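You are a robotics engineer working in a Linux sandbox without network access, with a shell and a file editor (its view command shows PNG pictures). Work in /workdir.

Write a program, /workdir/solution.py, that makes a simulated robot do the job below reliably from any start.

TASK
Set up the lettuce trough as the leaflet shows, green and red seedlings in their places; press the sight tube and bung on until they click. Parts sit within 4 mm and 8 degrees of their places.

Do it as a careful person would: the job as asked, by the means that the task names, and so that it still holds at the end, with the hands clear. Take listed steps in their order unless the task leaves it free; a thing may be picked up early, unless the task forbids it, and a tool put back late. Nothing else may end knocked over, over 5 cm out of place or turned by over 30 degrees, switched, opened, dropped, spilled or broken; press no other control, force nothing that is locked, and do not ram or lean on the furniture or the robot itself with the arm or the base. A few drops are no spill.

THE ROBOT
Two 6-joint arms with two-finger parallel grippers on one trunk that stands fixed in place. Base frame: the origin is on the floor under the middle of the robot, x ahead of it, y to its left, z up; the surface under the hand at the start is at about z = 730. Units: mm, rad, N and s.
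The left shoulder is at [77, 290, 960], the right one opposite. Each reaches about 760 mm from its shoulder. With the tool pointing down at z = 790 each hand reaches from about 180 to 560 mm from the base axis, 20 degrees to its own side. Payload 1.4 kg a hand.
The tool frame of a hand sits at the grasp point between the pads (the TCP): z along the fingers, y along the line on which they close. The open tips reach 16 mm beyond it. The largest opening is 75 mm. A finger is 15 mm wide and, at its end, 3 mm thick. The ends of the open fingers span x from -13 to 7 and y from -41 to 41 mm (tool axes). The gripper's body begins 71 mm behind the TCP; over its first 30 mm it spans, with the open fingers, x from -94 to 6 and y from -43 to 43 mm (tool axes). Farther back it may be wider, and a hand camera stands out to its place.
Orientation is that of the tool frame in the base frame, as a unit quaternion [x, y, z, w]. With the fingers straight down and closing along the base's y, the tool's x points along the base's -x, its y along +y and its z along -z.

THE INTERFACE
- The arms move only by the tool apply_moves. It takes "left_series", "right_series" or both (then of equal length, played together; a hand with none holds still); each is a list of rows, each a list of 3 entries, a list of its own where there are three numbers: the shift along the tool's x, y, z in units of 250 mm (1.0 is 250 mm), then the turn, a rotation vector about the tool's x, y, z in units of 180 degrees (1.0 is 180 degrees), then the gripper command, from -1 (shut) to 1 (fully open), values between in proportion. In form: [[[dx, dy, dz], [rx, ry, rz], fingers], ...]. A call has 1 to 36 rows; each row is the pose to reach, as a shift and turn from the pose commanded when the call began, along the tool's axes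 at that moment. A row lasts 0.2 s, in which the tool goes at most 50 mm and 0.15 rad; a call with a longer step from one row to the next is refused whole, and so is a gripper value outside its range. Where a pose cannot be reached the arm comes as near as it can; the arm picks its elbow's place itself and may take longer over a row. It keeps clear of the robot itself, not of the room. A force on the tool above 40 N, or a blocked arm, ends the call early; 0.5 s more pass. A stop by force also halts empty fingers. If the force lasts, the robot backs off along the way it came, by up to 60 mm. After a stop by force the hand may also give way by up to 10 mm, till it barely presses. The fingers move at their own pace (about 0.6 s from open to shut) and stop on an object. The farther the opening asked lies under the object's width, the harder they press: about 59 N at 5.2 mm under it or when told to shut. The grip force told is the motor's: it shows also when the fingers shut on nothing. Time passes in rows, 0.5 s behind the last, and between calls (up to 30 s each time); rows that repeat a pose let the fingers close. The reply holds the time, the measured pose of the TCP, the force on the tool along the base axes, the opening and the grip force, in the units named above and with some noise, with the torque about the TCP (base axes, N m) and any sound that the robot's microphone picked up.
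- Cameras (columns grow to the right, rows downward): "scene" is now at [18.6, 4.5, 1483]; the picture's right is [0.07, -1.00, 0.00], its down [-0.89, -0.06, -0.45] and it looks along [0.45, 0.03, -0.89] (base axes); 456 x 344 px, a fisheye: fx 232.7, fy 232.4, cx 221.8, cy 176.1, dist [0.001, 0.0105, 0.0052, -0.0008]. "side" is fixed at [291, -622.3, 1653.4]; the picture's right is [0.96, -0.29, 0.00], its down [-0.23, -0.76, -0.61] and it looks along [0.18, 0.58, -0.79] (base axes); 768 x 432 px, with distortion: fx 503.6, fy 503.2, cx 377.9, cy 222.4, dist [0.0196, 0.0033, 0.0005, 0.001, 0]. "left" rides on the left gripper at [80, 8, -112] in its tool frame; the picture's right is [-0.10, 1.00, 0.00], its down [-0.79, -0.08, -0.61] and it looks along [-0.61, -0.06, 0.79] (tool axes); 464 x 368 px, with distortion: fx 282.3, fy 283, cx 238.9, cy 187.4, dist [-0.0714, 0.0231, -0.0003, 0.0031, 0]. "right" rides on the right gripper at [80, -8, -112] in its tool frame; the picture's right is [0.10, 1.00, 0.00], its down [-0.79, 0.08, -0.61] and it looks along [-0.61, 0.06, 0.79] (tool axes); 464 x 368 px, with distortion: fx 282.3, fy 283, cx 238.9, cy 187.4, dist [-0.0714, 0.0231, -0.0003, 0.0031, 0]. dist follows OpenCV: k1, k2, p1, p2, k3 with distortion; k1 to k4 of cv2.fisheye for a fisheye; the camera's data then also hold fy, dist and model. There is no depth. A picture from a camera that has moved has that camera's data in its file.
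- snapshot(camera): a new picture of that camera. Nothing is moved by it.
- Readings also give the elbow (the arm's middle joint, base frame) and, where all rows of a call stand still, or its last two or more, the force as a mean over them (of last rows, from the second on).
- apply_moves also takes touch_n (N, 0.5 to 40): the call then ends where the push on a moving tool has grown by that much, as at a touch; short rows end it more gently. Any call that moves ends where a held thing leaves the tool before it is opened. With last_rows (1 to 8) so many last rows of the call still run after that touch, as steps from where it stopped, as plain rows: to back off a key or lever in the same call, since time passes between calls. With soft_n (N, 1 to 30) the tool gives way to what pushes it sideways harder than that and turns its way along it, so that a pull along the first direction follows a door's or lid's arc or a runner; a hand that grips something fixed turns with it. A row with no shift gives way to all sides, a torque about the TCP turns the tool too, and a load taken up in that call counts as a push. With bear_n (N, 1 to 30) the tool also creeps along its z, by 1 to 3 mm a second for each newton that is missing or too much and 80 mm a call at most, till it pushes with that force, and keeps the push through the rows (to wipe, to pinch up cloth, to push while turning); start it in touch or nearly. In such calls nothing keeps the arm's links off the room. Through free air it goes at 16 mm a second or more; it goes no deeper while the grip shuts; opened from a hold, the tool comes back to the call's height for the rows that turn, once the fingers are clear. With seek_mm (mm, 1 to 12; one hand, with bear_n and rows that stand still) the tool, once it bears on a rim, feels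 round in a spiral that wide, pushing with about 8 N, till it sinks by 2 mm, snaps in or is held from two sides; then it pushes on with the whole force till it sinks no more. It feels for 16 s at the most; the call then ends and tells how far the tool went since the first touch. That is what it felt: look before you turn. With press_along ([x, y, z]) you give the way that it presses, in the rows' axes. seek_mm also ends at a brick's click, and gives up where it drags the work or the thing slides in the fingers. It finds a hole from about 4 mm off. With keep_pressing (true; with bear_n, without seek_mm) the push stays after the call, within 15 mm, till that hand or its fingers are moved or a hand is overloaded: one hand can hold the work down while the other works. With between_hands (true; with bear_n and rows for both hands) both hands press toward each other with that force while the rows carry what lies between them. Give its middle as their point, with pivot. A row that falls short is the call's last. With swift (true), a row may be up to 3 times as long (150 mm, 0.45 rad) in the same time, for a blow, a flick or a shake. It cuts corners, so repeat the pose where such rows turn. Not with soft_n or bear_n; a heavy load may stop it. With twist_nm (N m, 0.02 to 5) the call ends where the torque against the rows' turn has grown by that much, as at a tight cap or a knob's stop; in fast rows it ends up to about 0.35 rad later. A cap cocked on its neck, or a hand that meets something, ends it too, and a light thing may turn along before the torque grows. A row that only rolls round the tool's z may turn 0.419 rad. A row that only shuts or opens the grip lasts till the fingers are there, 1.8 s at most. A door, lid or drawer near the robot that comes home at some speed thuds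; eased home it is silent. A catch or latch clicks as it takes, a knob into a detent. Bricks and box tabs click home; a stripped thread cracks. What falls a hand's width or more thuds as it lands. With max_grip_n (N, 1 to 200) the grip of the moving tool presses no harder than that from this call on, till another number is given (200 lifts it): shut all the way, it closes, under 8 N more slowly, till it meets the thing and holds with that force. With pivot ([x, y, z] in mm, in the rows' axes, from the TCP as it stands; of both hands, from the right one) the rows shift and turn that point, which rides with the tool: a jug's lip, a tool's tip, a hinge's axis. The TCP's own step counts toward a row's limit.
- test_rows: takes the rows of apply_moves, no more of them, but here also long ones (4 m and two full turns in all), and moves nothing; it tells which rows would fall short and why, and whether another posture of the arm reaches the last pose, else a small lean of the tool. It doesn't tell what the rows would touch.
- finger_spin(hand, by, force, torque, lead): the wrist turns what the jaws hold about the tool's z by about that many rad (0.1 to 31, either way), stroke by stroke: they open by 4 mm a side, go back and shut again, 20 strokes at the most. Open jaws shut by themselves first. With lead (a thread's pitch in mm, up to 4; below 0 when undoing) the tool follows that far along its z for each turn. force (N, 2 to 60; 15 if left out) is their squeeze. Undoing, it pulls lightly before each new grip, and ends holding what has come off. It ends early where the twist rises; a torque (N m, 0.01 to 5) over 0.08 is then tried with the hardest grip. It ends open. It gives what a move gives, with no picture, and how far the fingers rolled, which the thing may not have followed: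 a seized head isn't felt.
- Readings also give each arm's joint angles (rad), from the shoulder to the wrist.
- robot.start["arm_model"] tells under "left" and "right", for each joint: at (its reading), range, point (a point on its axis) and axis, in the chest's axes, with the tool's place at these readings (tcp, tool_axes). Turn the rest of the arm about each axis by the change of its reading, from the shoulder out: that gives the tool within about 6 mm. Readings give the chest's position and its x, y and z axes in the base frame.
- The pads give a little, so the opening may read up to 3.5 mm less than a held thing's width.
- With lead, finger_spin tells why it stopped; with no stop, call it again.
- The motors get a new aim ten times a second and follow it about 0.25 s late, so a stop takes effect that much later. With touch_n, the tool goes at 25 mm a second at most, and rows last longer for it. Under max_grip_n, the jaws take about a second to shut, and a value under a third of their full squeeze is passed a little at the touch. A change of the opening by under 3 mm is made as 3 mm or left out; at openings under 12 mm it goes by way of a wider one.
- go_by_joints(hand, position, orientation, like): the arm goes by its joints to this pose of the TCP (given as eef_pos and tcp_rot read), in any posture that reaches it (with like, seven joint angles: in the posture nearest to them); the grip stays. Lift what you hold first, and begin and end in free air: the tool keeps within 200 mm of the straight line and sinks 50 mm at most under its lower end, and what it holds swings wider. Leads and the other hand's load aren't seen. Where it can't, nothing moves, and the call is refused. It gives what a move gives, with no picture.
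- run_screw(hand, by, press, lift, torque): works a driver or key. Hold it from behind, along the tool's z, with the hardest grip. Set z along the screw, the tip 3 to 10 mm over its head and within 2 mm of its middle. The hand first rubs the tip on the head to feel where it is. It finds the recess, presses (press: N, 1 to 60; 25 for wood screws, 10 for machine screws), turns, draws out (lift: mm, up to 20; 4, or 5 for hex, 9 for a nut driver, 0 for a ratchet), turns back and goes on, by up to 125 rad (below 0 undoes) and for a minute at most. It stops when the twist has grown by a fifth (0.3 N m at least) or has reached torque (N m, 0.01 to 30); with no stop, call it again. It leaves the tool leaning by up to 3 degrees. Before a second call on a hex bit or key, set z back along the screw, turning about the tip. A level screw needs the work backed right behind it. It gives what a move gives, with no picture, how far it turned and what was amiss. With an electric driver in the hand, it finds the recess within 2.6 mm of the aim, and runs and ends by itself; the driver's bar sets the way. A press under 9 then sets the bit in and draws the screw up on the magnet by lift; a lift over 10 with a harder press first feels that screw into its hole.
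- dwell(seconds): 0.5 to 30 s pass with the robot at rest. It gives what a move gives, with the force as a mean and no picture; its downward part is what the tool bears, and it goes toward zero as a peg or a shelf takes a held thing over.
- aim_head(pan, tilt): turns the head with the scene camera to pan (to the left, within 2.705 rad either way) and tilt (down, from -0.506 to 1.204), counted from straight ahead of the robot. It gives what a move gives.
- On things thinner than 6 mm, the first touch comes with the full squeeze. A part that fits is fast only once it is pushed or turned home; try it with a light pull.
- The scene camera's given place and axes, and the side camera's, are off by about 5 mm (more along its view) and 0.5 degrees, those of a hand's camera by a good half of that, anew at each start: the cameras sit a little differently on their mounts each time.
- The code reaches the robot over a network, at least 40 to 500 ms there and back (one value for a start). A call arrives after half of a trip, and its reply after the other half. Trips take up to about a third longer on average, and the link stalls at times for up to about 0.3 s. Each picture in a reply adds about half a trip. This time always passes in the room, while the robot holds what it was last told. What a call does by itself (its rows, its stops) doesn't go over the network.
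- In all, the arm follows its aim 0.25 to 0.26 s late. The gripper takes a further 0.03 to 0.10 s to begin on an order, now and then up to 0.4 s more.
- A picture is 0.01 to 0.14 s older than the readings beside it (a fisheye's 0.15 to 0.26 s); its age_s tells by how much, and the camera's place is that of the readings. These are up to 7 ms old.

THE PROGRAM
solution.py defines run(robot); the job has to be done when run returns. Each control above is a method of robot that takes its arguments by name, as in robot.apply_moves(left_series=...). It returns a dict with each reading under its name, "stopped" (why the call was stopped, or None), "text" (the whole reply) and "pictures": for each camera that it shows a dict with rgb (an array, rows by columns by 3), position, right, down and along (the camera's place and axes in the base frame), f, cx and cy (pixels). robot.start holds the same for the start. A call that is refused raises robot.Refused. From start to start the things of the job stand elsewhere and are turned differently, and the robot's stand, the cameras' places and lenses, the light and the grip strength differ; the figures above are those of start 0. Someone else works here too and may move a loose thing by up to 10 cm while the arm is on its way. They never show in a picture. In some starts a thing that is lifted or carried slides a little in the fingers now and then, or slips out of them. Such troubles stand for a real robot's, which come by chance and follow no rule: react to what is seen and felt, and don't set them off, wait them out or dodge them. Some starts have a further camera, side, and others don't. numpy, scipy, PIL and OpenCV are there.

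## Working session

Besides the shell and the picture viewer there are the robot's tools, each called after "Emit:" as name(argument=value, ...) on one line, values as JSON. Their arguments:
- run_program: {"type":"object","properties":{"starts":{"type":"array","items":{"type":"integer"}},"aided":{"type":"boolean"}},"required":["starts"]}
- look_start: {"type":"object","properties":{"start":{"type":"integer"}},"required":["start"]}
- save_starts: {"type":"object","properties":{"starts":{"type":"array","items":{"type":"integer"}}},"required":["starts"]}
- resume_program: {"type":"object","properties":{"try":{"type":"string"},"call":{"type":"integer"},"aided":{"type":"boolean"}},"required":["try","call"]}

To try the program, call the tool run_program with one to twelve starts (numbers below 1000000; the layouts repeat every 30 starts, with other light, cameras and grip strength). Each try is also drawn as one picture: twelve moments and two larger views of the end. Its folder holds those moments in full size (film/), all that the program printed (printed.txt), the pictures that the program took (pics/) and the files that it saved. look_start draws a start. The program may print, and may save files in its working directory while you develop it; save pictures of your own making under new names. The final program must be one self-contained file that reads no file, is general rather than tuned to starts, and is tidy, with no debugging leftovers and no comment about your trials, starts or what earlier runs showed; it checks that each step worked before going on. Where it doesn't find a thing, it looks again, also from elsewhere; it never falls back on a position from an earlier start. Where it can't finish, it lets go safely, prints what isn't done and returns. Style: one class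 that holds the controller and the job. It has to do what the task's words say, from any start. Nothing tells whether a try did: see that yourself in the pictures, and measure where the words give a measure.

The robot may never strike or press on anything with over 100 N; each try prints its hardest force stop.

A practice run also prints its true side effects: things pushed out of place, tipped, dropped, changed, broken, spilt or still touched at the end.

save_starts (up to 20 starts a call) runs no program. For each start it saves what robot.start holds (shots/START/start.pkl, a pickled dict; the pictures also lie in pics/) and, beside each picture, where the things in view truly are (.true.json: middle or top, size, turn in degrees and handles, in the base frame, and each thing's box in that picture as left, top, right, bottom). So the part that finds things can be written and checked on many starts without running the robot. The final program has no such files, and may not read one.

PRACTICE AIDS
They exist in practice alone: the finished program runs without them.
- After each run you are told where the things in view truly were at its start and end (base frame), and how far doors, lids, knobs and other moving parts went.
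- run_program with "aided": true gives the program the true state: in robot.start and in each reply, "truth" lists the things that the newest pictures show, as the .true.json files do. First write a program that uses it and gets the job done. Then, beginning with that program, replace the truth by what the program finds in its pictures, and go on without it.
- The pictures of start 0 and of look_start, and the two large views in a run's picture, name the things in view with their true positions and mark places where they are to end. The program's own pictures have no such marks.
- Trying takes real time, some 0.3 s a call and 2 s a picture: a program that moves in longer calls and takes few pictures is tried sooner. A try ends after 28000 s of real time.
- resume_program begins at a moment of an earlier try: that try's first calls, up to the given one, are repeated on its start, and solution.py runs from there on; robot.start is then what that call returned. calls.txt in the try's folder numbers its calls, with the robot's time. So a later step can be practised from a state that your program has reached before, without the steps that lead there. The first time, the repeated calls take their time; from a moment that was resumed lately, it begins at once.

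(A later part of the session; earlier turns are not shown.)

```bash
cd /workdir; ls; ls dev dev/src dev/bak; wc -l dev/src/*; cat dev/src/00_head.py dev/src/10_geom.py
```

```text
dev
pics
runs
shots
solution.py
start0
dev:
__pycache__
armfit.py
ba.py
ba1.pkl
bak
build.py
cam.py
col.py
ed.py
fing.py
fing2.py
kin.py
mont.py
ov.py
pl.sh
plot.py
replay.py
rig.py
sol.py
src
stiff.py
stub.py
t_feas.py
t_fing.py
t_gp0.py
t_hand.py
t_head.py
t_lag.py
t_lag2.py
t_lag3.py
t_lag4.py
t_lag5.py
t_lag6.py
t_lag7.py
t_lid.py
t_plan.py
t_res.py
t_survey.py
t_tub.py
t_x.py
vis0.py
wrap.py
x_drop.py
x_grip.py

dev/bak:
src_041

dev/src:
00_head.py
10_geom.py
20_filter.py
30_vision.py
35_look.py
40_move.py
50_job.py
   65 dev/src/00_head.py
  309 dev/src/10_geom.py
  130 dev/src/20_filter.py
  225 dev/src/30_vision.py
  155 dev/src/35_look.py
  177 dev/src/40_move.py
  281 dev/src/50_job.py
 1342 total
"""Sets up the lettuce trough: float, lid, net cups, seedlings, bung and sight tube.

One Kalman filter holds the places of all things together with the errors of both arms and of the
cameras. Every picture corrects it by matching the outlines of the parts. Units: mm, rad, N.
"""
from types import SimpleNamespace as Record

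import cv2
import numpy as np
from scipy.spatial import ConvexHull
from scipy.spatial.transform import Rotation

# The robot. Lists run over the six joints that turn, from the shoulder to the wrist.
TABLE_HEIGHT = 730.0
JOINTS = [0, 1, 3, 4, 5, 6]
STIFFNESS = np.array([80.0, 80.0, 80.0, 10.0, 10.0, 10.0]) * 1000   # N mm per rad
FRICTION = np.array([7.5, 24.0, 15.0, 15.0, 12.0, 11.0]) / 1000     # first guess of a moving joint's lag
RUN_UP = np.array([8.0, 16.0, 14.0, 16.0, 12.0, 12.0]) / 1000       # shortest stroke that ends cleanly
MID_POSTURE = np.array([0.0, 0.8, 1.3, 0.5, 1.57, 0.0])
STRAIGHTEST_ELBOW, EASY_ELBOW = 0.55, 1.1
TURNS = np.radians([0, 12, -12, 24, -24, 36, -36, 50, -50])   # of a hand, away from its arm's line
WIDEST = 75.0
FINGERTIP, PAD = np.array([6.0, 0.0, 15.0]), np.array([0.0, 0.0, 10.0])
# Cuts through a finger: z, x of its far edge and its thickness. Its near edge is at x = 7.
FINGER = np.array([[15, -3.5, 2.8], [5, -13, 4.5], [-13, -25, 7.3], [-38, -42, 18], [-54, -44, 25], [-64, -44, 25]])
# The fingers' outlines as the right hand's camera sees them, y counted from the pad.
FINGER_OUTLINES = {
    1: [[7.4, 24.3, -63.5], [6.2, 25.5, -54.6], [6.8, 7.4, -12.9], [6.6, 2.8, 14.1], [6.2, 0.2, 14.5],
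        [-3.4, 0, 14], [-12.9, 0, 5], [-28.2, 0, -17.1], [-42.3, 0, -38.5]],
    -1: [[-38.1, 0, -36], [-27.7, 0, -17.4], [-13.9, 0, 5.2], [-3.5, 0, 14.8], [6.4, 0, 14.4],
         [6.4, -2.6, 14.2], [7.1, -7.1, -13.5], [7, -22.2, -49.6], [7, -22.9, -54.4], [5.9, -23.7, -71]]}

# The kit. The frame of a part lies in the middle of its foot; trough and lid have the fittings at -y.
RIM_HEIGHT, LID_SEAT, FLOOR_HEIGHT, RING_HEIGHT = 66.5, 61.5, 4.0, 14.5
PLATE_BOTTOM, PLATE_TOP, SPIGOT_TOP = 6.0, 10.0, 17.0
CUP_SHOULDER, CUP_FLOOR, CUP_TOP = 33.0, 2.0, 44.0
BUNG_SHOULDER, TUBE_SEAT = 7.5, 11.0
CUP_HOLES = [(x, y) for x in (44.0, -44.0) for y in (108.0, 30.0, -48.0)]
FILL_HOLE, SPIGOT = (-30.0, -118.0), (30.0, -118.0)
PLANTING = ["red", "green", "red", "green", "red", "green"]   # the leaflet's view from above, as CUP_HOLES
# Taking: the fingertips hover, then go to the height bite, give or take play; there the part has that width.
# The grip is a force; without one the part is soft and only just pinched.
# Placing: with its foot at entry above the seat, and within tolerance of its axis, a part meets its opening.
# It is let go at release above the seat, or at most drop higher. Fallen over, its axis leans by lying.
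FIELDS = "count height radius weight hover bite play width grip entry tolerance release drop lying".split()
PARTS = {kind: Record(**dict(zip(FIELDS, values))) for kind, values in {
    "float": (1, 88, 13, 0.1, 45, 62, 7, 6, 40, 10.5, 2.0, 0, 6, 1.57),
    "lid": (1, 33, 82, 2.6, 62, 15, 6, 70, 200, 27, 2.0, 0, 2, None),
    "cup": (6, 44, 25, 0.1, 35, 29, 4.5, 50, 10, 33, 3.5, 7, 7, 1.35),
    "seedling": (6, 77, 16, 0.1, 58, 34, 4, 32, None, 42, 3.5, 15, 6, 1.5),
    "bung": (1, 20, 18, 0.1, 35, 11, 2, 36, 200, 7.5, 1.8, 0, 4.5, None),
    "tube": (1, 45, 13, 0.1, 40, 22, 6, 25, 45, 7, 1.8, 0, 4.5, 1.57)}.items()}
PRESSES = [(6, 12), (17,), (21,), (25, 29, 33, 33)]   # N, row by row; each group is followed by listening

# Colours as (brightness, red - green, blue - green) of log values, relative to the mat.
WHITE, BLACK, SOIL = (0.35, 0.16, -0.05), (-1.2, 0.09, 0.02), (-1.15, 0.38, -0.31)
ORANGE, BLUE, SCARLET = (-0.15, 0.58, -0.9), (-0.18, -0.28, 0.5), (-0.64, 1.0, -0.08)
SLATE = (-0.55, 0.02, 0.12)
LEAVES = {"red": (-1.2, 0.7, -0.08), "green": (-0.9, -0.22, -0.8)}
# Mixes of red, green and blue in which a part stands out from what lies behind it.
LIGHTER, DARKER = (0.34, 0.33, 0.33), (-0.34, -0.33, -0.33)
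REDDER, BLUER, YELLOWER = (1.0, -0.5, -0.5), (-0.7, -0.3, 1.0), (0.7, 0.0, -0.7)
BROWNER, GREYER, COOLER = (0.2, -0.5, -0.7), (-0.5, -0.7, 0.2), (-1.5, 0.6, 0.9)


def rot(vector):
    return cv2.Rodrigues(np.asarray(vector, float))[0]


def rotvec(matrix):
    return Rotation.from_matrix(matrix).as_rotvec()


def pose(position=(0, 0, 0), axes=np.eye(3)):
    place = np.eye(4)
    place[:3, :3], place[:3, 3] = axes, position
    return place


def nudge(step):
    return pose(step[:3], rot(step[3:]))


def inverse(place):
    return pose(-place[:3, :3].T @ place[:3, 3], place[:3, :3].T)


def carry(place, points):
    return np.asarray(points) @ place[:3, :3].T + place[:3, 3]


def raised(place, height):
    return pose([0, 0, height]) @ place


def between(start, end, share):
    turn = rotvec(start[:3, :3].T @ end[:3, :3])
    return pose(start[:3, 3] + share * (end[:3, 3] - start[:3, 3]), start[:3, :3] @ rot(share * turn))


def apart(start, end):
    """Distance and angle between two poses."""
    return np.linalg.norm(end[:3, 3] - start[:3, 3]), np.linalg.norm(rotvec(start[:3, :3].T @ end[:3, :3]))


def lean(place):
    return np.arccos(np.clip(place[2, 2], -1, 1))


def heading(place):
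    return np.arctan2(-place[0, 1], place[1, 1])


def hand_axes(yaw, tilt):
    """Tool axes with a level closing line and the fingers leaning ahead by tilt."""
    return rot([0, 0, yaw]) @ rot([0, -tilt, 0]) @ np.diag([-1.0, 1.0, -1.0])


def twists(place):
    """Turns a small step in a frame's own axes into a motion (v, w) that moves a point X by v + w x X."""
    axes = place[:3, :3]
    return np.block([[axes, np.cross(place[:3, 3], axes.T).T], [np.zeros((3, 3)), axes]])


def unit(vectors):
    return vectors / (np.linalg.norm(vectors, axis=-1, keepdims=True) + 1e-12)


def forward(arm, joints):
    """The tool's pose at these joint angles, with a point on each joint's axis and that axis."""
    link, points, axes = np.eye(4), [], []
    for point, axis, angle in zip(arm.points, arm.axes, joints - arm.at):
        points.append(carry(link, point))
        axes.append(link[:3, :3] @ axis)
        turn = rot(axis * angle)
        link = link @ pose(point - turn @ point, turn)
    return link @ arm.home, np.array(points), np.array(axes)


def backward(arm, goal, joints):
    """Joint angles near the given ones that put the tool at goal, and by how far they miss it."""
    for _ in range(30):
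        tool, points, axes = forward(arm, joints)
        error = np.r_[goal[:3, 3] - tool[:3, 3], 200 * rotvec(goal[:3, :3] @ tool[:3, :3].T)]
        if np.abs(error).max() < 0.02:
            break
        slope = np.c_[np.cross(axes, tool[:3, 3] - points), 200 * axes].T
        step = np.linalg.solve(slope.T @ slope + 20 * np.eye(6), slope.T @ error)
        joints = np.clip(joints + step * min(1, 0.3 / np.abs(step).max()), arm.lowest, arm.highest)
    return joints, np.linalg.norm(error)


def weight_torques(arm, joints):
    """Rough torque of the arm's own weight on each joint, in N m."""
    tool, points, axes = forward(arm, joints)
    middles = np.vstack([points[0], (points[1:4] + points[2:5]) / 2, points[5], points[5] + 50 * tool[:3, 2]])
    weights = np.outer([0, 1.5, 1.0, 0.45, 0.4, 0.6], [0, 0, -9.81e-3])
    return np.array([axes[j] @ np.cross(middles[j:] - points[j], weights[j:]).sum(0) for j in range(6)])


def circle(radius, z, centre=(0, 0), corners=24):
    angles = np.arange(corners) * 2 * np.pi / corners
    radius *= 1 + (np.pi / corners) ** 2 / 3
    return np.c_[centre[0] + radius * np.cos(angles), centre[1] + radius * np.sin(angles), np.full(corners, z)]


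def lathe(*profile, centre=(0, 0), corners=24):
    return np.vstack([circle(radius, z, centre, corners) for radius, z in profile])


def lattice(xs, ys, zs):
    return np.array([[x, y, z] for x in xs for y in ys for z in zs], float)


def rectangle(x, y, z):
    return np.array([[x, y, z], [x, -y, z], [-x, -y, z], [-x, y, z]], float)


def solid(points, cue=None, colour=None, hollow=False):
    """A convex piece. With a cue its outline is looked for; a hollow one neither hides nor blocks."""
    hull = ConvexHull(points)
    faces, corner = np.nonzero(hull.neighbors > np.arange(len(hull.simplices))[:, None])
    centre = points.mean(0)
    return Record(points=points, cue=cue, colour=colour, hollow=hollow, centre=centre, faces=hull.equations,
                  radius=np.linalg.norm(points - centre, axis=1).max(),
                  planes=np.unique(hull.equations.round(3), axis=0),
                  sides=np.c_[faces, hull.neighbors[faces, corner]],
                  starts=points[hull.simplices[faces, (corner + 1) % 3]],
                  ends=points[hull.simplices[faces, (corner + 2) % 3]])


def rim(points, cue, wall=0.0, wall_weight=0.3):
    """A level edge that runs with the material on its right, above a wall of that height."""
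    return Record(starts=points, ends=np.roll(points, -1, 0), cue=cue, wall=wall, wall_weight=wall_weight)


def shape(solids=(), rims=(), lines=(), slack=0.25, dark=False):
    """Slack is how far the real outline may lie from this one. Dark shapes show no edge against each other."""
    return Record(solids=solids, rims=rims, lines=lines, slack=slack, dark=dark)


def kit_shapes():
    plate = PLATE_TOP - PLATE_BOTTOM
    holes = [circle(22.3, PLATE_TOP, hole) for hole in CUP_HOLES] + [circle(14, PLATE_TOP, FILL_HOLE)]
    tub = np.vstack([rectangle(x - inset, y - inset, z) for x, y in ((79.5, 144.5), (74.5, 149.5))
                     for inset, z in ((2.5, 0), (0, 2.5), (0, RIM_HEIGHT))])
    walls = [lattice((k * 77, k * 80), (-146, 146), (0, RIM_HEIGHT)) for k in (-1, 1)]
    walls += [lattice((-76, 76), (k * 147, k * 150), (0, RIM_HEIGHT)) for k in (-1, 1)]
    return {
        "mat": shape(rims=[rim(rectangle(169.5, 429, 0), COOLER, 2, 0.3)], slack=1.0),
        "trough": shape([solid(tub, GREYER, SLATE, hollow=True), *map(solid, walls),
                         solid(lathe((18, FLOOR_HEIGHT), (18, RING_HEIGHT), centre=SPIGOT), LIGHTER, hollow=True)],
                        [rim(circle(14, RING_HEIGHT, SPIGOT), LIGHTER, 0, 0)], slack=0.35),
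        "lid": shape([solid(lattice((-82, 82), (-152, 152), (PLATE_BOTTOM, PLATE_TOP))),
                      solid(lattice((-5, 5), (-35, 35), (PLATE_TOP, 33))),
                      solid(lathe((9, PLATE_TOP), (9, SPIGOT_TOP), centre=SPIGOT, corners=12))],
                     [rim(edge, LIGHTER, plate) for edge in holes + [rectangle(82, 152, PLATE_TOP)]]
                     + [rim(circle(5.6, SPIGOT_TOP, SPIGOT), LIGHTER, 0, 0.5)]),
        "float": shape([solid(lathe((11.9, 0), (12.9, 1), (12.9, 29), (10.9, 31)), LIGHTER, WHITE),
                        solid(lathe((2.9, 31), (2.9, 83.5), (0.8, 87.5), corners=12), REDDER, SCARLET)]),
        "cup": shape([solid(lathe((25.1, CUP_SHOULDER), (25.1, CUP_TOP - 1), (24.1, CUP_TOP)), DARKER, BLACK),
                      solid(lathe((16.8, 0), (21, CUP_SHOULDER)), DARKER, BLACK)], dark=True),
        "seedling": shape([solid(lathe((13.3, 0), (16, 40), (15.7, 47.5)), BROWNER, SOIL),
                           solid(lathe((5, 49), (15, 58), (15, 68), (5, 77), corners=8))], slack=0.4, dark=True),
        "planted": shape([solid(lathe((13.3, 0), (16, 47.5))),
                          solid(lathe((5, 49), (17, 58), (17, 70), (5, 79), corners=8))], dark=True),
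        "bung": shape([solid(lathe((18.1, BUNG_SHOULDER), (18.1, 18), (16.1, 20)), YELLOWER, ORANGE),
                       solid(lathe((13, 0), (13, BUNG_SHOULDER)))]),
        "tube": shape([solid(lathe((12, 40), (12, 43), (10.2, 45)), BLUER, BLUE),
                       solid(lathe((12.2, 0), (12.2, 5)), BLUER), solid(lathe((11.4, 5), (11.4, 40)))]),
    }


def resting(form, spot, yaw, pitch):
    """The pose of a part that rests on a level surface, with the middle of its first piece over a spot."""
    axes = rot([0, 0, yaw]) @ rot([0, pitch, 0])
    lowest = min((piece.points @ axes[2]).min() for piece in form.solids)
    return pose(spot - np.r_[(axes @ form.solids[0].centre)[:2], lowest], axes)


def finger_points(sign):
    return np.array([[x, sign * y, z] for z, far, thick in FINGER for x in (7, far) for y in (0, thick)])


def hand_cloud(opening):
    """Balls (x, y, z, radius) over a hand's surface; the fingertips, which work close to things, count less."""
    balls = []
    for z in (15, 5, -5, -15, -27, -40, -54):
        far, thick = (np.interp(-z, -FINGER[:, 0], FINGER[:, k]) for k in (1, 2))
        sides = [sign * (opening / 2 + y) for sign in (1, -1) for y in (0, thick)]
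        balls += [[*point, -6 if z > 0 else 0] for point in lattice(np.linspace(7, far, 3), sides, [z])]
    balls += [[*point, 0] for point in lattice((7, -25, -60, -94), np.linspace(-62, 62, 9), (-64, -82, -100))]
    balls += [[-44, 0, z, 40] for z in (-120, -160, -200)] + [[x, 0, -119, 9] for x in range(0, 80, 12)]
    return np.array(balls + [[86, y, -120, 17] for y in (-7, 7)], float)


def outline(form, eye, gap):
    """Points on a shape's outline as seen from eye, about gap (rad) apart, or None if it shows none."""
    pieces = [(line[:-1], line[1:], DARKER, 1.0, -1) for line in form.lines]
    for index, piece in enumerate(form.solids):
        if piece.cue is not None:
            front = piece.faces @ np.r_[eye, 1] > 0
            border = front[piece.sides[:, 0]] != front[piece.sides[:, 1]]
            starts, ends = piece.starts[border], piece.ends[border]
            flip = (np.cross(starts - eye, ends - eye) @ (piece.centre - eye) < 0)[:, None]
            pieces.append((np.where(flip, ends, starts), np.where(flip, starts, ends), piece.cue, 1.0, index))
    for edge in form.rims:
        if eye[2] > edge.starts[0, 2] + 5:
            outward = unit(np.cross([0, 0, 1], edge.ends - edge.starts))
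            walled = (outward * unit(eye - edge.starts)).sum(1) > 0.1
            # Close by, the foot of the wall shows as an edge of its own; from afar it blurs with the top.
            close = edge.wall > 0.8 * gap * np.linalg.norm(eye - edge.starts, axis=1).min()
            drop = [0, 0, edge.wall if close else edge.wall / 2]
            pieces.append((edge.starts[~walled], edge.ends[~walled], edge.cue, 1.0, -1))
            pieces.append((edge.starts[walled] - drop, edge.ends[walled] - drop, edge.cue, edge.wall_weight, -1))
    columns = []
    for starts, ends, cue, weight, index in pieces:
        if len(starts) and weight:
            lengths = np.linalg.norm(unit(starts - eye) - unit(ends - eye), axis=1) + 1e-9
            count = max(4, int(lengths.sum() / gap))
            along = np.interp((np.arange(count) + 0.5) / count * lengths.sum(), np.r_[0, lengths.cumsum()],
                              np.arange(len(lengths) + 1))
            k = along.astype(int)
            columns.append((starts[k] + (along - k)[:, None] * (ends - starts)[k], unit(ends - starts)[k],
                            np.tile(cue, (count, 1)), np.full(count, weight), np.full(count, index)))
    if not columns:
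        return None
    return Record(**dict(zip(("points", "tangents", "cues", "weights", "pieces"), map(np.concatenate, zip(*columns)))))


def subset(edges, keep):
    return Record(**{name: column[keep] for name, column in vars(edges).items()})


def crossed(piece, eye, points, grow, beyond):
    """Which rays from the eye enter a solid, grown by a margin, before they are that far beyond their point."""
    lengths = np.linalg.norm(points - eye, axis=1)
    rays = (points - eye) / lengths[:, None]
    offset = piece.centre - eye
    hit = offset @ offset - (rays @ offset) ** 2 < (piece.radius + grow) ** 2
    if hit.any():
        slopes = rays[hit] @ piece.planes[:, :3].T
        steps = (grow - piece.planes @ np.r_[eye, 1]) / np.where(slopes == 0, 1e-12, slopes)
        enter, leave = np.where(slopes < 0, steps, 0).max(1), np.where(slopes >= 0, steps, 1e9).min(1)
        hit[hit] = (enter < leave) & (enter < lengths[hit] + beyond)
    return hit


def project(picture, points):
    """Pixels of points given in the camera's axes."""
    depth = np.maximum(points[..., 2], 1.0)
    x, y, d = points[..., 0] / depth, points[..., 1] / depth, picture["dist"]
    r2 = x * x + y * y
    if picture["model"] == "fisheye":
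        radius = np.sqrt(r2) + 1e-12
        angle = np.arctan(radius)
        scale = angle * np.polyval([*d[::-1], 1], angle ** 2) / radius
        u, v = x * scale, y * scale
    else:
        scale = 1 + r2 * (d[0] + r2 * (d[1] + r2 * d[4]))
        u = x * scale + 2 * d[2] * x * y + d[3] * (r2 + 2 * x * x)
        v = y * scale + d[2] * (r2 + 2 * y * y) + 2 * d[3] * x * y
    return np.stack([picture["f"] * u + picture["cx"], picture["fy"] * v + picture["cy"]], -1)


def framed(picture, points, border=4):
    pixels = project(picture, points)
    size = np.array(picture["rgb"].shape[1::-1])
    inside = ((pixels > border) & (pixels < size - 1 - border)).all(-1)
    return inside & (points[..., 2] > 25) & (np.hypot(points[..., 0], points[..., 1]) < 1.5 * points[..., 2])


def given_pose(picture):
    axes = np.array([picture["right"], picture["down"], picture["along"]]).T
    return pose(picture["position"], Rotation.from_matrix(axes).as_matrix())


def sample(image, pixels):
    grid = np.atleast_2d(pixels[..., 0]).astype(np.float32), np.atleast_2d(pixels[..., 1]).astype(np.float32)
    return cv2.remap(image, *grid, cv2.INTER_LINEAR, borderMode=cv2.BORDER_REPLICATE).reshape(*pixels.shape[:-1], -1)


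def tone(logs):
    return np.stack([logs.mean(-1), logs[..., 0] - logs[..., 1], logs[..., 2] - logs[..., 1]], -1)


def likeness(tones, colour):
    spread = np.array([0.3, 0.12, 0.15]) + 0.3 * np.abs(colour)
    return np.exp(-0.5 * (((tones - colour) / spread) ** 2).sum(-1))


def contrast(view, pixels, normals, cues, half=1.5):
    """How well the picture shows an edge at these pixels, from -0.3 to 1."""
    step = sample(view.logs, pixels - half * normals) - sample(view.logs, pixels + half * normals)
    return np.clip((step * cues).sum(-1) / 0.25, -0.3, 1)


def find_edges(view, pixels, normals, cues, reach):
    """The offset of the best edge along each normal, within its reach, and that edge's strength."""
    steps = np.arange(-reach.max() - 1.5, reach.max() + 1.6, 0.5)
    line = pixels[:, None] + steps[:, None] * normals[:, None]
    across = (normals[:, ::-1] * [-1, 1])[:, None]
    profile = sum(sample(view.image, line + k * across) for k in (-1, 0, 1)) / 3
    value = (profile * cues[:, None]).sum(2)
    slope = (value[:, :-4] - value[:, 4:] + value[:, 1:-3] - value[:, 3:-1]) / 2
    strength, steps = slope / (profile.mean(2)[:, 2:-2] + 20), steps[2:-2]
    score = (np.minimum(strength, 0.25) + 0.3 * strength) * np.exp(-0.5 * (steps / reach[:, None]) ** 2)
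    peak = (slope[:, 1:-1] >= slope[:, :-2]) & (slope[:, 1:-1] > slope[:, 2:]) & (abs(steps[1:-1]) <= reach[:, None])
    best, rows = np.where(peak, score[:, 1:-1], -1).argmax(1) + 1, np.arange(len(pixels))
    before, top, after = (slope[rows, best + k] for k in (-1, 0, 1))
    offset = steps[best] + 0.5 * np.clip(0.5 * (before - after) / np.minimum(before - 2 * top + after, -1e-6), -1, 1)
    return offset, np.where(peak[rows, best - 1], strength[rows, best], 0)
```

```bash
cd /workdir; cat dev/src/20_filter.py dev/src/30_vision.py
```

```text
class TroughJob:
    """Estimates where everything is, moves the arms and does the job."""

    def __init__(self, robot):
        self.robot = robot
        self.reading = robot.start
        self.state, self.spread = np.zeros(0), np.zeros((0, 0))
        self.shapes = kit_shapes()
        self.table = self.new_body(None, pose([0, 0, TABLE_HEIGHT]), [0, 0, 12, 0, 0, 0])
        self.head = self.new_body(None, np.eye(4), [6, 6, 8, 0.016, 0.012, 0.012], name="scene", mat_tone=None)
        self.left, self.right = self.new_arm("left", 1), self.new_arm("right", -1)
        self.things = [self.new_thing(kind) for kind in ("trough", "mat")]
        self.things += [self.new_thing(kind) for kind, part in PARTS.items() for _ in range(part.count)]
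        self.trough, self.mat, self.lid = (self.all_of(kind)[0] for kind in ("trough", "mat", "lid"))
        self.seats = self.leaflet_steps()
        self.snapped = False

    def leaflet_steps(self):
        def seat(kind, parent, spot, colour=None):
            return Record(kind=kind, parent=parent, spot=np.array(spot), colour=colour, thing=None)
        cup_foot = PLATE_TOP - CUP_SHOULDER
        planting = sorted(zip(CUP_HOLES, PLANTING), key=lambda pair: -pair[0][0] - pair[0][1])
        return [seat("float", self.trough, (*SPIGOT, FLOOR_HEIGHT)), seat("lid", self.trough, (0, 0, LID_SEAT)),
                *[seat("cup", self.lid, (*hole, cup_foot)) for hole in CUP_HOLES[2::-1] + CUP_HOLES[:2:-1]],
                *[seat("seedling", self.lid, (*hole, cup_foot + CUP_FLOOR), colour) for hole, colour in planting],
                seat("bung", self.lid, (*FILL_HOLE, PLATE_TOP - BUNG_SHOULDER)),
                seat("tube", self.lid, (*SPIGOT, TUBE_SEAT))]

    # ---- The filter: unknowns, and the frames that depend on them

    def allot(self, sigmas):
        slots = np.arange(len(sigmas)) + len(self.state)
        self.state = np.r_[self.state, np.zeros(len(sigmas))]
        self.spread = np.pad(self.spread, (0, len(sigmas)))
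        self.spread[slots, slots] = np.square(sigmas)
        return slots

    def new_body(self, parent, base, sigmas, **more):
        """A frame that lies near base in its parent's frame."""
        return Record(key=object(), parent=parent, base=base, slots=self.allot(sigmas), side=None, **more)

    def new_thing(self, kind):
        return self.new_body(self.table, np.eye(4), [0] * 6, kind=kind, form=self.shapes[kind], lost=True,
                             sought=False, seated=False, votes=dict.fromkeys(LEAVES, 0.0))

    def known(self):
        """The things that aren't lost and don't ride on a lost trough."""
        return [thing for thing in self.things if not thing.lost and not (thing.seated and self.trough.lost)]

    def all_of(self, kind):
        return [thing for thing in self.things if thing.kind == kind]

    def fallen(self, thing):
        return lean(self.place(thing)) > 0.6

    def new_arm(self, side, sign):
        start, model = self.robot.start, self.robot.start["arm_model"][side]
        chest = pose(start["chest position"], Rotation.from_matrix(np.transpose(start["chest axes"])).as_matrix())
        limits, at = np.array(model["range"])[JOINTS], np.array(model["at"])[JOINTS]
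        home = chest @ pose(model["tcp"], Rotation.from_matrix(np.transpose(model["tool_axes"])).as_matrix())
        arm = Record(
            side=side, sign=sign, at=at, lowest=limits[:, 0], highest=limits[:, 1], home=home,
            points=carry(chest, np.array(model["point"])[JOINTS]),
            axes=unit(np.array(model["axis"])[JOINTS] @ chest[:3, :3].T),
            joints=at, joints_seen=at, way=np.zeros(6), command=home, opening=WIDEST, held=None, hold=None,
            width=WIDEST, squeeze=0.0, sighted=False, lag=np.array([-FRICTION, FRICTION]), strokes=np.zeros((2, 6)),
            # Per joint: zero, scale, give under weight, backlash, and what changes with every move.
            joint_errors=np.array([self.allot(np.broadcast_to(sigmas, 6)) for sigmas in (
                0.035, 0.015, [0.003, 0.003, 0.005, 0.01, 0.01, 0.01], 0.003, 0.002)]),
            foot_errors=self.allot([6, 6, 6, 0.01, 0.01, 0.01]), tool_errors=self.allot([2, 2, 2, 0.01, 0.01, 0.01]))
        arm.camera = self.new_body(arm, inverse(home) @ given_pose(start["pictures"][side]),
                                   [3.5, 3.5, 6, 0.004, 0.004, 0.004], name=side, mat_tone=None)
        arm.fingers = [self.new_body(arm, np.eye(4), [0] * 6, kind="finger", sign=k, form=shape(
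            [solid(finger_points(k))], lines=[(np.array(FINGER_OUTLINES[-k * sign]) * [1, -sign, 1])[::sign]],
            dark=True))
            for k in (1, -1)]
        arm.palm = self.new_body(arm, np.eye(4), [0] * 6, kind="palm",
                                 form=shape([solid(lattice((-94, 7), (-62, 62), (-130, -63)))]))
        return arm

    def joint_terms(self, arm, joints, way):
        """What each joint error is multiplied by."""
        return np.array([np.ones(6), joints - MID_POSTURE, weight_torques(arm, joints), way, np.ones(6)])

    def foot(self, arm):
        return pose(arm.points[0]) @ nudge(self.state[arm.foot_errors]) @ pose(-arm.points[0])

    def frame(self, body):
        """The true pose of a body or a hand, and the motion that each unknown gives it."""
        motions = np.zeros((6, len(self.state)))
        if body is None:
            return np.eye(4), motions
        if body.side:
            terms = self.joint_terms(body, body.joints, body.way)
            tool, points, axes = forward(body, body.joints + (terms * self.state[body.joint_errors]).sum(0))
            place = self.foot(body) @ tool @ nudge(self.state[body.tool_errors])
            motions[:, body.joint_errors] = np.c_[np.cross(points, axes), axes].T[:, None] * terms
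            motions[:, body.foot_errors] = twists(pose(body.points[0]))
            motions[:, body.tool_errors] = twists(place)
            return place, motions
        place, motions = self.frame(body.parent)
        place = place @ body.base @ nudge(self.state[body.slots])
        motions[:, body.slots] = twists(place)
        return place, motions

    def place(self, body):
        return self.frame(body)[0]

    def loosen(self, body, sigmas, pivot=np.eye(4)):
        """Adds doubt about a body's place, along and about the axes of a pivot given in its own frame."""
        modes = twists(pivot) * sigmas
        self.spread[np.ix_(body.slots, body.slots)] += modes @ modes.T

    def assume(self, body, parent, place, sigmas, pivot=np.eye(4)):
        """Forgets where a body was and takes it to be near this place, riding on parent."""
        body.parent, body.base = parent, inverse(self.place(parent)) @ place
        self.state[body.slots] = 0
        self.spread[body.slots] = self.spread[:, body.slots] = 0
        self.loosen(body, sigmas, pivot)

    def let_drift(self, arm):
        """The part of an arm's error that no term explains changes as the arm moves."""
        kept = np.exp(-np.linalg.norm(arm.joints - arm.joints_seen) / 0.3)
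        slots, arm.joints_seen = arm.joint_errors[-1], arm.joints
        self.state[slots] *= kept
        self.spread[slots] *= kept
        self.spread[:, slots] *= kept
        self.spread[slots, slots] += (1 - kept ** 2) * np.square([0.002, 0.003, 0.003, 0.004, 0.004, 0.004]) + 0.0007 ** 2
        self.spread[arm.tool_errors, arm.tool_errors] += np.square([0.2, 0.2, 0.2, 0.0003, 0.0003, 0.0003])

    # ---- Seeing

    def take(self, camera):
        picture = self.robot.snapshot(camera=camera.name)["pictures"][camera.name]
        if camera.parent:
            arm = camera.parent
            arm.joints = backward(arm, given_pose(picture) @ inverse(camera.base), arm.joints)[0]
        else:
            camera.base = given_pose(picture)
        for arm in (self.left, self.right):
            self.let_drift(arm)
            for finger in arm.fingers:
                finger.base = pose([0, finger.sign * arm.width / 2, 0])
        image = picture["rgb"].astype(np.float32)
        return Record(camera=camera, picture=picture, image=image, logs=np.log(cv2.GaussianBlur(image, (0, 0), 0.6) + 8))

    def screens(self, view):
        """All that can hide something: bodies with their inverse poses, and balls that cover the arms."""
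        bodies, balls = self.known(), []
        for arm in (self.left, self.right):
            bodies += [*arm.fingers, arm.palm]
            if arm is not view.camera.parent:
                tool, joints = self.place(arm), forward(arm, arm.joints)[1]
                chain = np.vstack([joints[1:], carry(tool, [-44, 0, -90])])
                balls += [[*point, 62] for a, b in zip(chain, chain[1:]) for point in np.linspace(a, b, 6)]
                balls += [[*carry(tool, [x, 0, -120]), 26] for x in (10, 35, 60, 88)]
        return [(body, inverse(self.place(body))) for body in bodies], np.array(balls)

    def in_sight(self, view, points, screens, spared=(), support=None, dark=False):
        camera = self.place(view.camera)
        eye, (bodies, balls) = camera[:3, 3], screens
        seen = framed(view.picture, carry(inverse(camera), points))
        rays, offsets = unit(points - eye), balls[:, :3] - eye
        along = rays @ offsets.T
        seen &= ~(((offsets ** 2).sum(1) - along ** 2 < balls[:, 3] ** 2) & (along > 0)
                  & (along < np.linalg.norm(points - eye, axis=1)[:, None])).any(1)
        for body, into in bodies:
            if body not in spared and seen.any():
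                origin, targets = carry(into, eye), carry(into, points[seen])
                covered = np.zeros(len(targets), bool)
                for piece in body.form.solids:
                    if not piece.hollow:
                        grow = 1 + np.linalg.norm(piece.centre - origin) / view.picture["f"]
                        beyond = 500 if dark and body.form.dark else -1 - grow
                        covered |= crossed(piece, origin, targets, grow * (body is not support), beyond)
                seen[seen] = ~covered
        return seen

    def own_edges(self, view, form, place, gap):
        """The outline of a shape, without what its own pieces hide or back."""
        eye = carry(inverse(place), self.place(view.camera)[:3, 3])
        edges = outline(form, eye, gap / view.picture["f"])
        if edges is None or form.lines:
            return edges
        keep = np.ones(len(edges.points), bool)
        for index, piece in enumerate(form.solids):
            if not piece.hollow:
                others = edges.pieces != index
                backs = piece.cue is not None or not form.rims
                keep[others] &= ~crossed(piece, eye, edges.points[others], -0.3, 100 if backs else -9)
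        return subset(edges, keep)

    def visible_edges(self, view, bodies):
        screens, found = self.screens(view), []
        for body in bodies:
            place = self.place(body)
            edges = self.own_edges(view, body.form, place, 2.5 if view.camera is self.head else 4.5)
            if edges is not None:
                spared = [*body.parent.fingers, body.parent.palm] if body.kind == "finger" else [body]
                points = carry(place, edges.points)
                edges = subset(edges, self.in_sight(view, points, screens, spared, body.parent, body.form.dark))
            if edges is not None and len(edges.points) >= 4:
                found.append((body, edges))
        return found

    def draw(self, view, place, edges):
        """Where edge points fall in the picture, and the outward normals there."""
        into = inverse(self.place(view.camera)) @ place
        pixels = project(view.picture, carry(into, edges.points))
        along = unit(project(view.picture, carry(into, edges.points + 0.1 * edges.tangents)) - pixels)
        return pixels, along[:, ::-1] * [1, -1]

    def linearise(self, view, found):
        """For each body: its edges' pixels and normals, how they move with it, and how it moves with the unknowns."""
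        camera, camera_motions = self.frame(view.camera)
        into, parts = inverse(camera), []
        for body, edges in found:
            place, motions = self.frame(body)
            points = carry(place, edges.points)
            centre, local = points.mean(0), carry(into, points)
            pixels = project(view.picture, local)
            along = unit(project(view.picture, local + 0.1 * edges.tangents @ (into @ place)[:3, :3].T) - pixels)
            shifts = np.stack([project(view.picture, local + 0.01 * axis) - pixels for axis in camera[:3, :3]], -1) * 100
            slopes = np.concatenate([shifts, np.cross((points - centre)[:, None], shifts)], -1)
            parts.append(Record(body=body, edges=edges, pixels=pixels, normals=along[:, ::-1] * [1, -1], slopes=slopes,
                                motions=twists(pose(-centre)) @ (motions - camera_motions)))
        return parts

    def rough_guesses(self, view, found):
        """Searches the three ways in which the picture is least certain; gives the best few states."""
        parts = self.linearise(view, found)
        values, vectors = np.linalg.eigh(self.spread)
        root = vectors * np.sqrt(np.maximum(values, 0))
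        columns = [np.concatenate(column) for column in zip(*[
            (part.pixels, part.normals, part.edges.cues, part.edges.weights, part.slopes @ (part.motions @ root))
            for part in parts])]
        pixels, normals, cues, weights, flow = (column[::1 + len(column) // 250] for column in columns)
        _, sizes, ways = np.linalg.svd(flow.reshape(-1, len(root)) / np.sqrt(len(pixels)), full_matrices=False)
        if sizes[0] < 1.5:
            return [self.state.copy()]
        stride = max(1.5, np.cbrt(np.prod(6 * sizes[:3]) / 12000))
        grid = lattice(*[np.arange(-int(3 * size / stride), int(3 * size / stride) + 1) * stride / size for size in sizes[:3]])
        flow = flow @ ways[:3].T
        scores = np.concatenate([
            contrast(view, pixels + np.einsum("nij,hj->hni", flow, block), normals, cues, max(2, stride)) @ weights
            for block in np.array_split(grid, 1 + len(grid) // 2000)]) / weights.sum() - 0.008 * (grid ** 2).sum(1)
        guesses = []
        while len(guesses) < 3 and scores.max() > -1:
            best = grid[scores.argmax()]
            scores[np.linalg.norm((grid - best) * sizes[:3], axis=1) < 2.5 * stride] = -1
            guesses.append(self.state + root @ (best @ ways[:3]))
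        return guesses

    def refine(self, view, bodies, prior):
        """Iterated Kalman update from the present state; gives the new spread and each body's part in it."""
        spread, parts = self.spread, []
        for number, limit in enumerate((7, 5, 3, 2, 2)):
            if number in (0, 2):
                found = self.visible_edges(view, bodies)
            parts = self.linearise(view, found)
            if not parts:
                break
            motions = np.vstack([part.motions for part in parts])
            reach_out = self.spread @ motions.T
            doubt = motions @ reach_out
            moved = (motions @ (self.state - prior)).reshape(-1, 6)
            for k, part in enumerate(parts):
                part.rows = np.einsum("ni,nij->nj", part.normals, part.slopes)
                sigma = np.sqrt(abs(((part.rows @ doubt[6 * k:6 * k + 6, 6 * k:6 * k + 6]) * part.rows).sum(1)))
                part.reach = np.clip(1.5 + 3 * sigma, 2, limit)
                part.misses, strength = find_edges(view, part.pixels, part.normals, part.edges.cues, part.reach)
                part.trust = np.clip(strength / 0.1, 0, 1) * (strength > 0.03)
                part.wanted = part.misses + part.rows @ moved[k]
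            for sharpness in (1.0, 0.5, 0.35, 0.3):
                knowledge, pull = np.zeros_like(doubt), np.zeros(len(doubt))
                for k, part in enumerate(parts):
                    weights = part.trust * part.edges.weights / (1 + (part.misses / part.reach / sharpness) ** 2) ** 2
                    weights = weights / (0.25 * part.reach) ** 2
                    # The true outline may be shifted a little, and blur makes it look wider or narrower.
                    rows = np.c_[part.rows, np.ones(len(weights))]
                    square, slack = rows.T @ (rows * weights[:, None]), part.body.form.slack
                    easing = np.linalg.inv(np.eye(7) + square * np.square([slack] * 3 + [0.002] * 3 + [0.3]))
                    knowledge[6 * k:6 * k + 6, 6 * k:6 * k + 6] = (easing @ square)[:6, :6]
                    pull[6 * k:6 * k + 6] = (easing @ rows.T @ (weights * part.wanted))[:6]
                gain = reach_out @ np.linalg.inv(np.eye(len(doubt)) + knowledge @ doubt)
                self.state = prior + gain @ pull
                for part in parts:
                    part.misses = part.wanted - part.rows @ (part.motions @ (self.state - prior))
            spread = self.spread - gain @ knowledge @ reach_out.T
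        for part in parts:
            part.matched = (part.trust > 0) & (abs(part.misses) < 1.3)
            part.match = np.average(part.matched, weights=part.edges.weights)
        return (spread + spread.T) / 2, parts

    def align(self, view, bodies):
        """Corrects the filter by the outlines of these bodies, and gives each one's part in that."""
        found, prior, best = self.visible_edges(view, bodies), self.state.copy(), None
        if not found:
            return []
        for guess in self.rough_guesses(view, found):
            self.state = guess
            spread, parts = self.refine(view, bodies, prior)
            match = np.concatenate([part.matched for part in parts] + [[0]]).mean()
            if best is None or match > best[0] + 0.03:
                best = match, self.state, spread, parts
            if match > 0.7:
                break
        _, self.state, self.spread, parts = best
        return parts

    def tones(self, view, points):
        """The colours at these points, relative to the mat's."""
        pixels = project(view.picture, carry(inverse(self.place(view.camera)), points))
        return tone(sample(view.logs, pixels)) - view.camera.mat_tone

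    def learn_light(self, view):
        if self.mat.lost or self.trough.lost:
            return
        points = carry(self.place(self.mat), lattice(np.linspace(-155, 155, 14), np.linspace(-415, 415, 34), [0]))
        points = points[(abs(carry(inverse(self.place(self.trough)), points)[:, :2]) > [85, 155]).any(1)]
        points = points[self.in_sight(view, points, self.screens(view))]
        if len(points) >= (4 if view.camera.mat_tone is None else 25):
            view.camera.mat_tone = np.zeros(3)
            view.camera.mat_tone = np.median(self.tones(view, points), axis=0)

    def colour_match(self, view, form, edges, place, shifts=np.zeros((1, 3))):
        """For each shift and edge point, how well the colour inside that point fits; nan where it has none."""
        fits = np.full((len(shifts), len(edges.points)), np.nan)
        for index, piece in enumerate(form.solids):
            mine = edges.pieces == index
            if piece.colour is not None and mine.any() and view.camera.mat_tone is not None:
                inner = carry(place, edges.points[mine] + 0.5 * (piece.centre - edges.points[mine]))
                fits[:, mine] = likeness(self.tones(view, inner + shifts[:, None]), piece.colour)
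        return fits

    def sweep(self, view, kind, starts, half, stride):
        """Slides a shape's outline over the square about each start; gives (score, place), the best first."""
        form, screens, results = self.shapes[kind], self.screens(view), []
        steps = np.arange(-half, half + 0.1, stride)
        shifts, into = lattice(steps, steps, [0]), inverse(self.place(view.camera))
        for place in starts:
            edges = self.own_edges(view, form, place, 2.0 if not form.rims else 8.0)
            seen = np.zeros(1) if edges is None else self.in_sight(view, carry(place, edges.points), screens)
            if seen.mean() < 0.35 or form.solids and not seen[edges.pieces == 0].any() and not form.rims:
                continue
            edges = subset(edges, seen)
            pixels = project(view.picture, carry(into, carry(place, edges.points) + shifts[:, None]))
            scores = contrast(view, pixels, self.draw(view, place, edges)[1], edges.cues) @ edges.weights
            scores *= seen.mean() ** 0.25 / edges.weights.sum()
            fits = self.colour_match(view, form, edges, place, shifts)
            if not np.isnan(fits).all():
                scores *= np.sqrt(np.nanmean(fits, axis=1))
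            results.append((scores.max(), pose(shifts[scores.argmax()]) @ place))
        return sorted(results, key=lambda result: -result[0])
```

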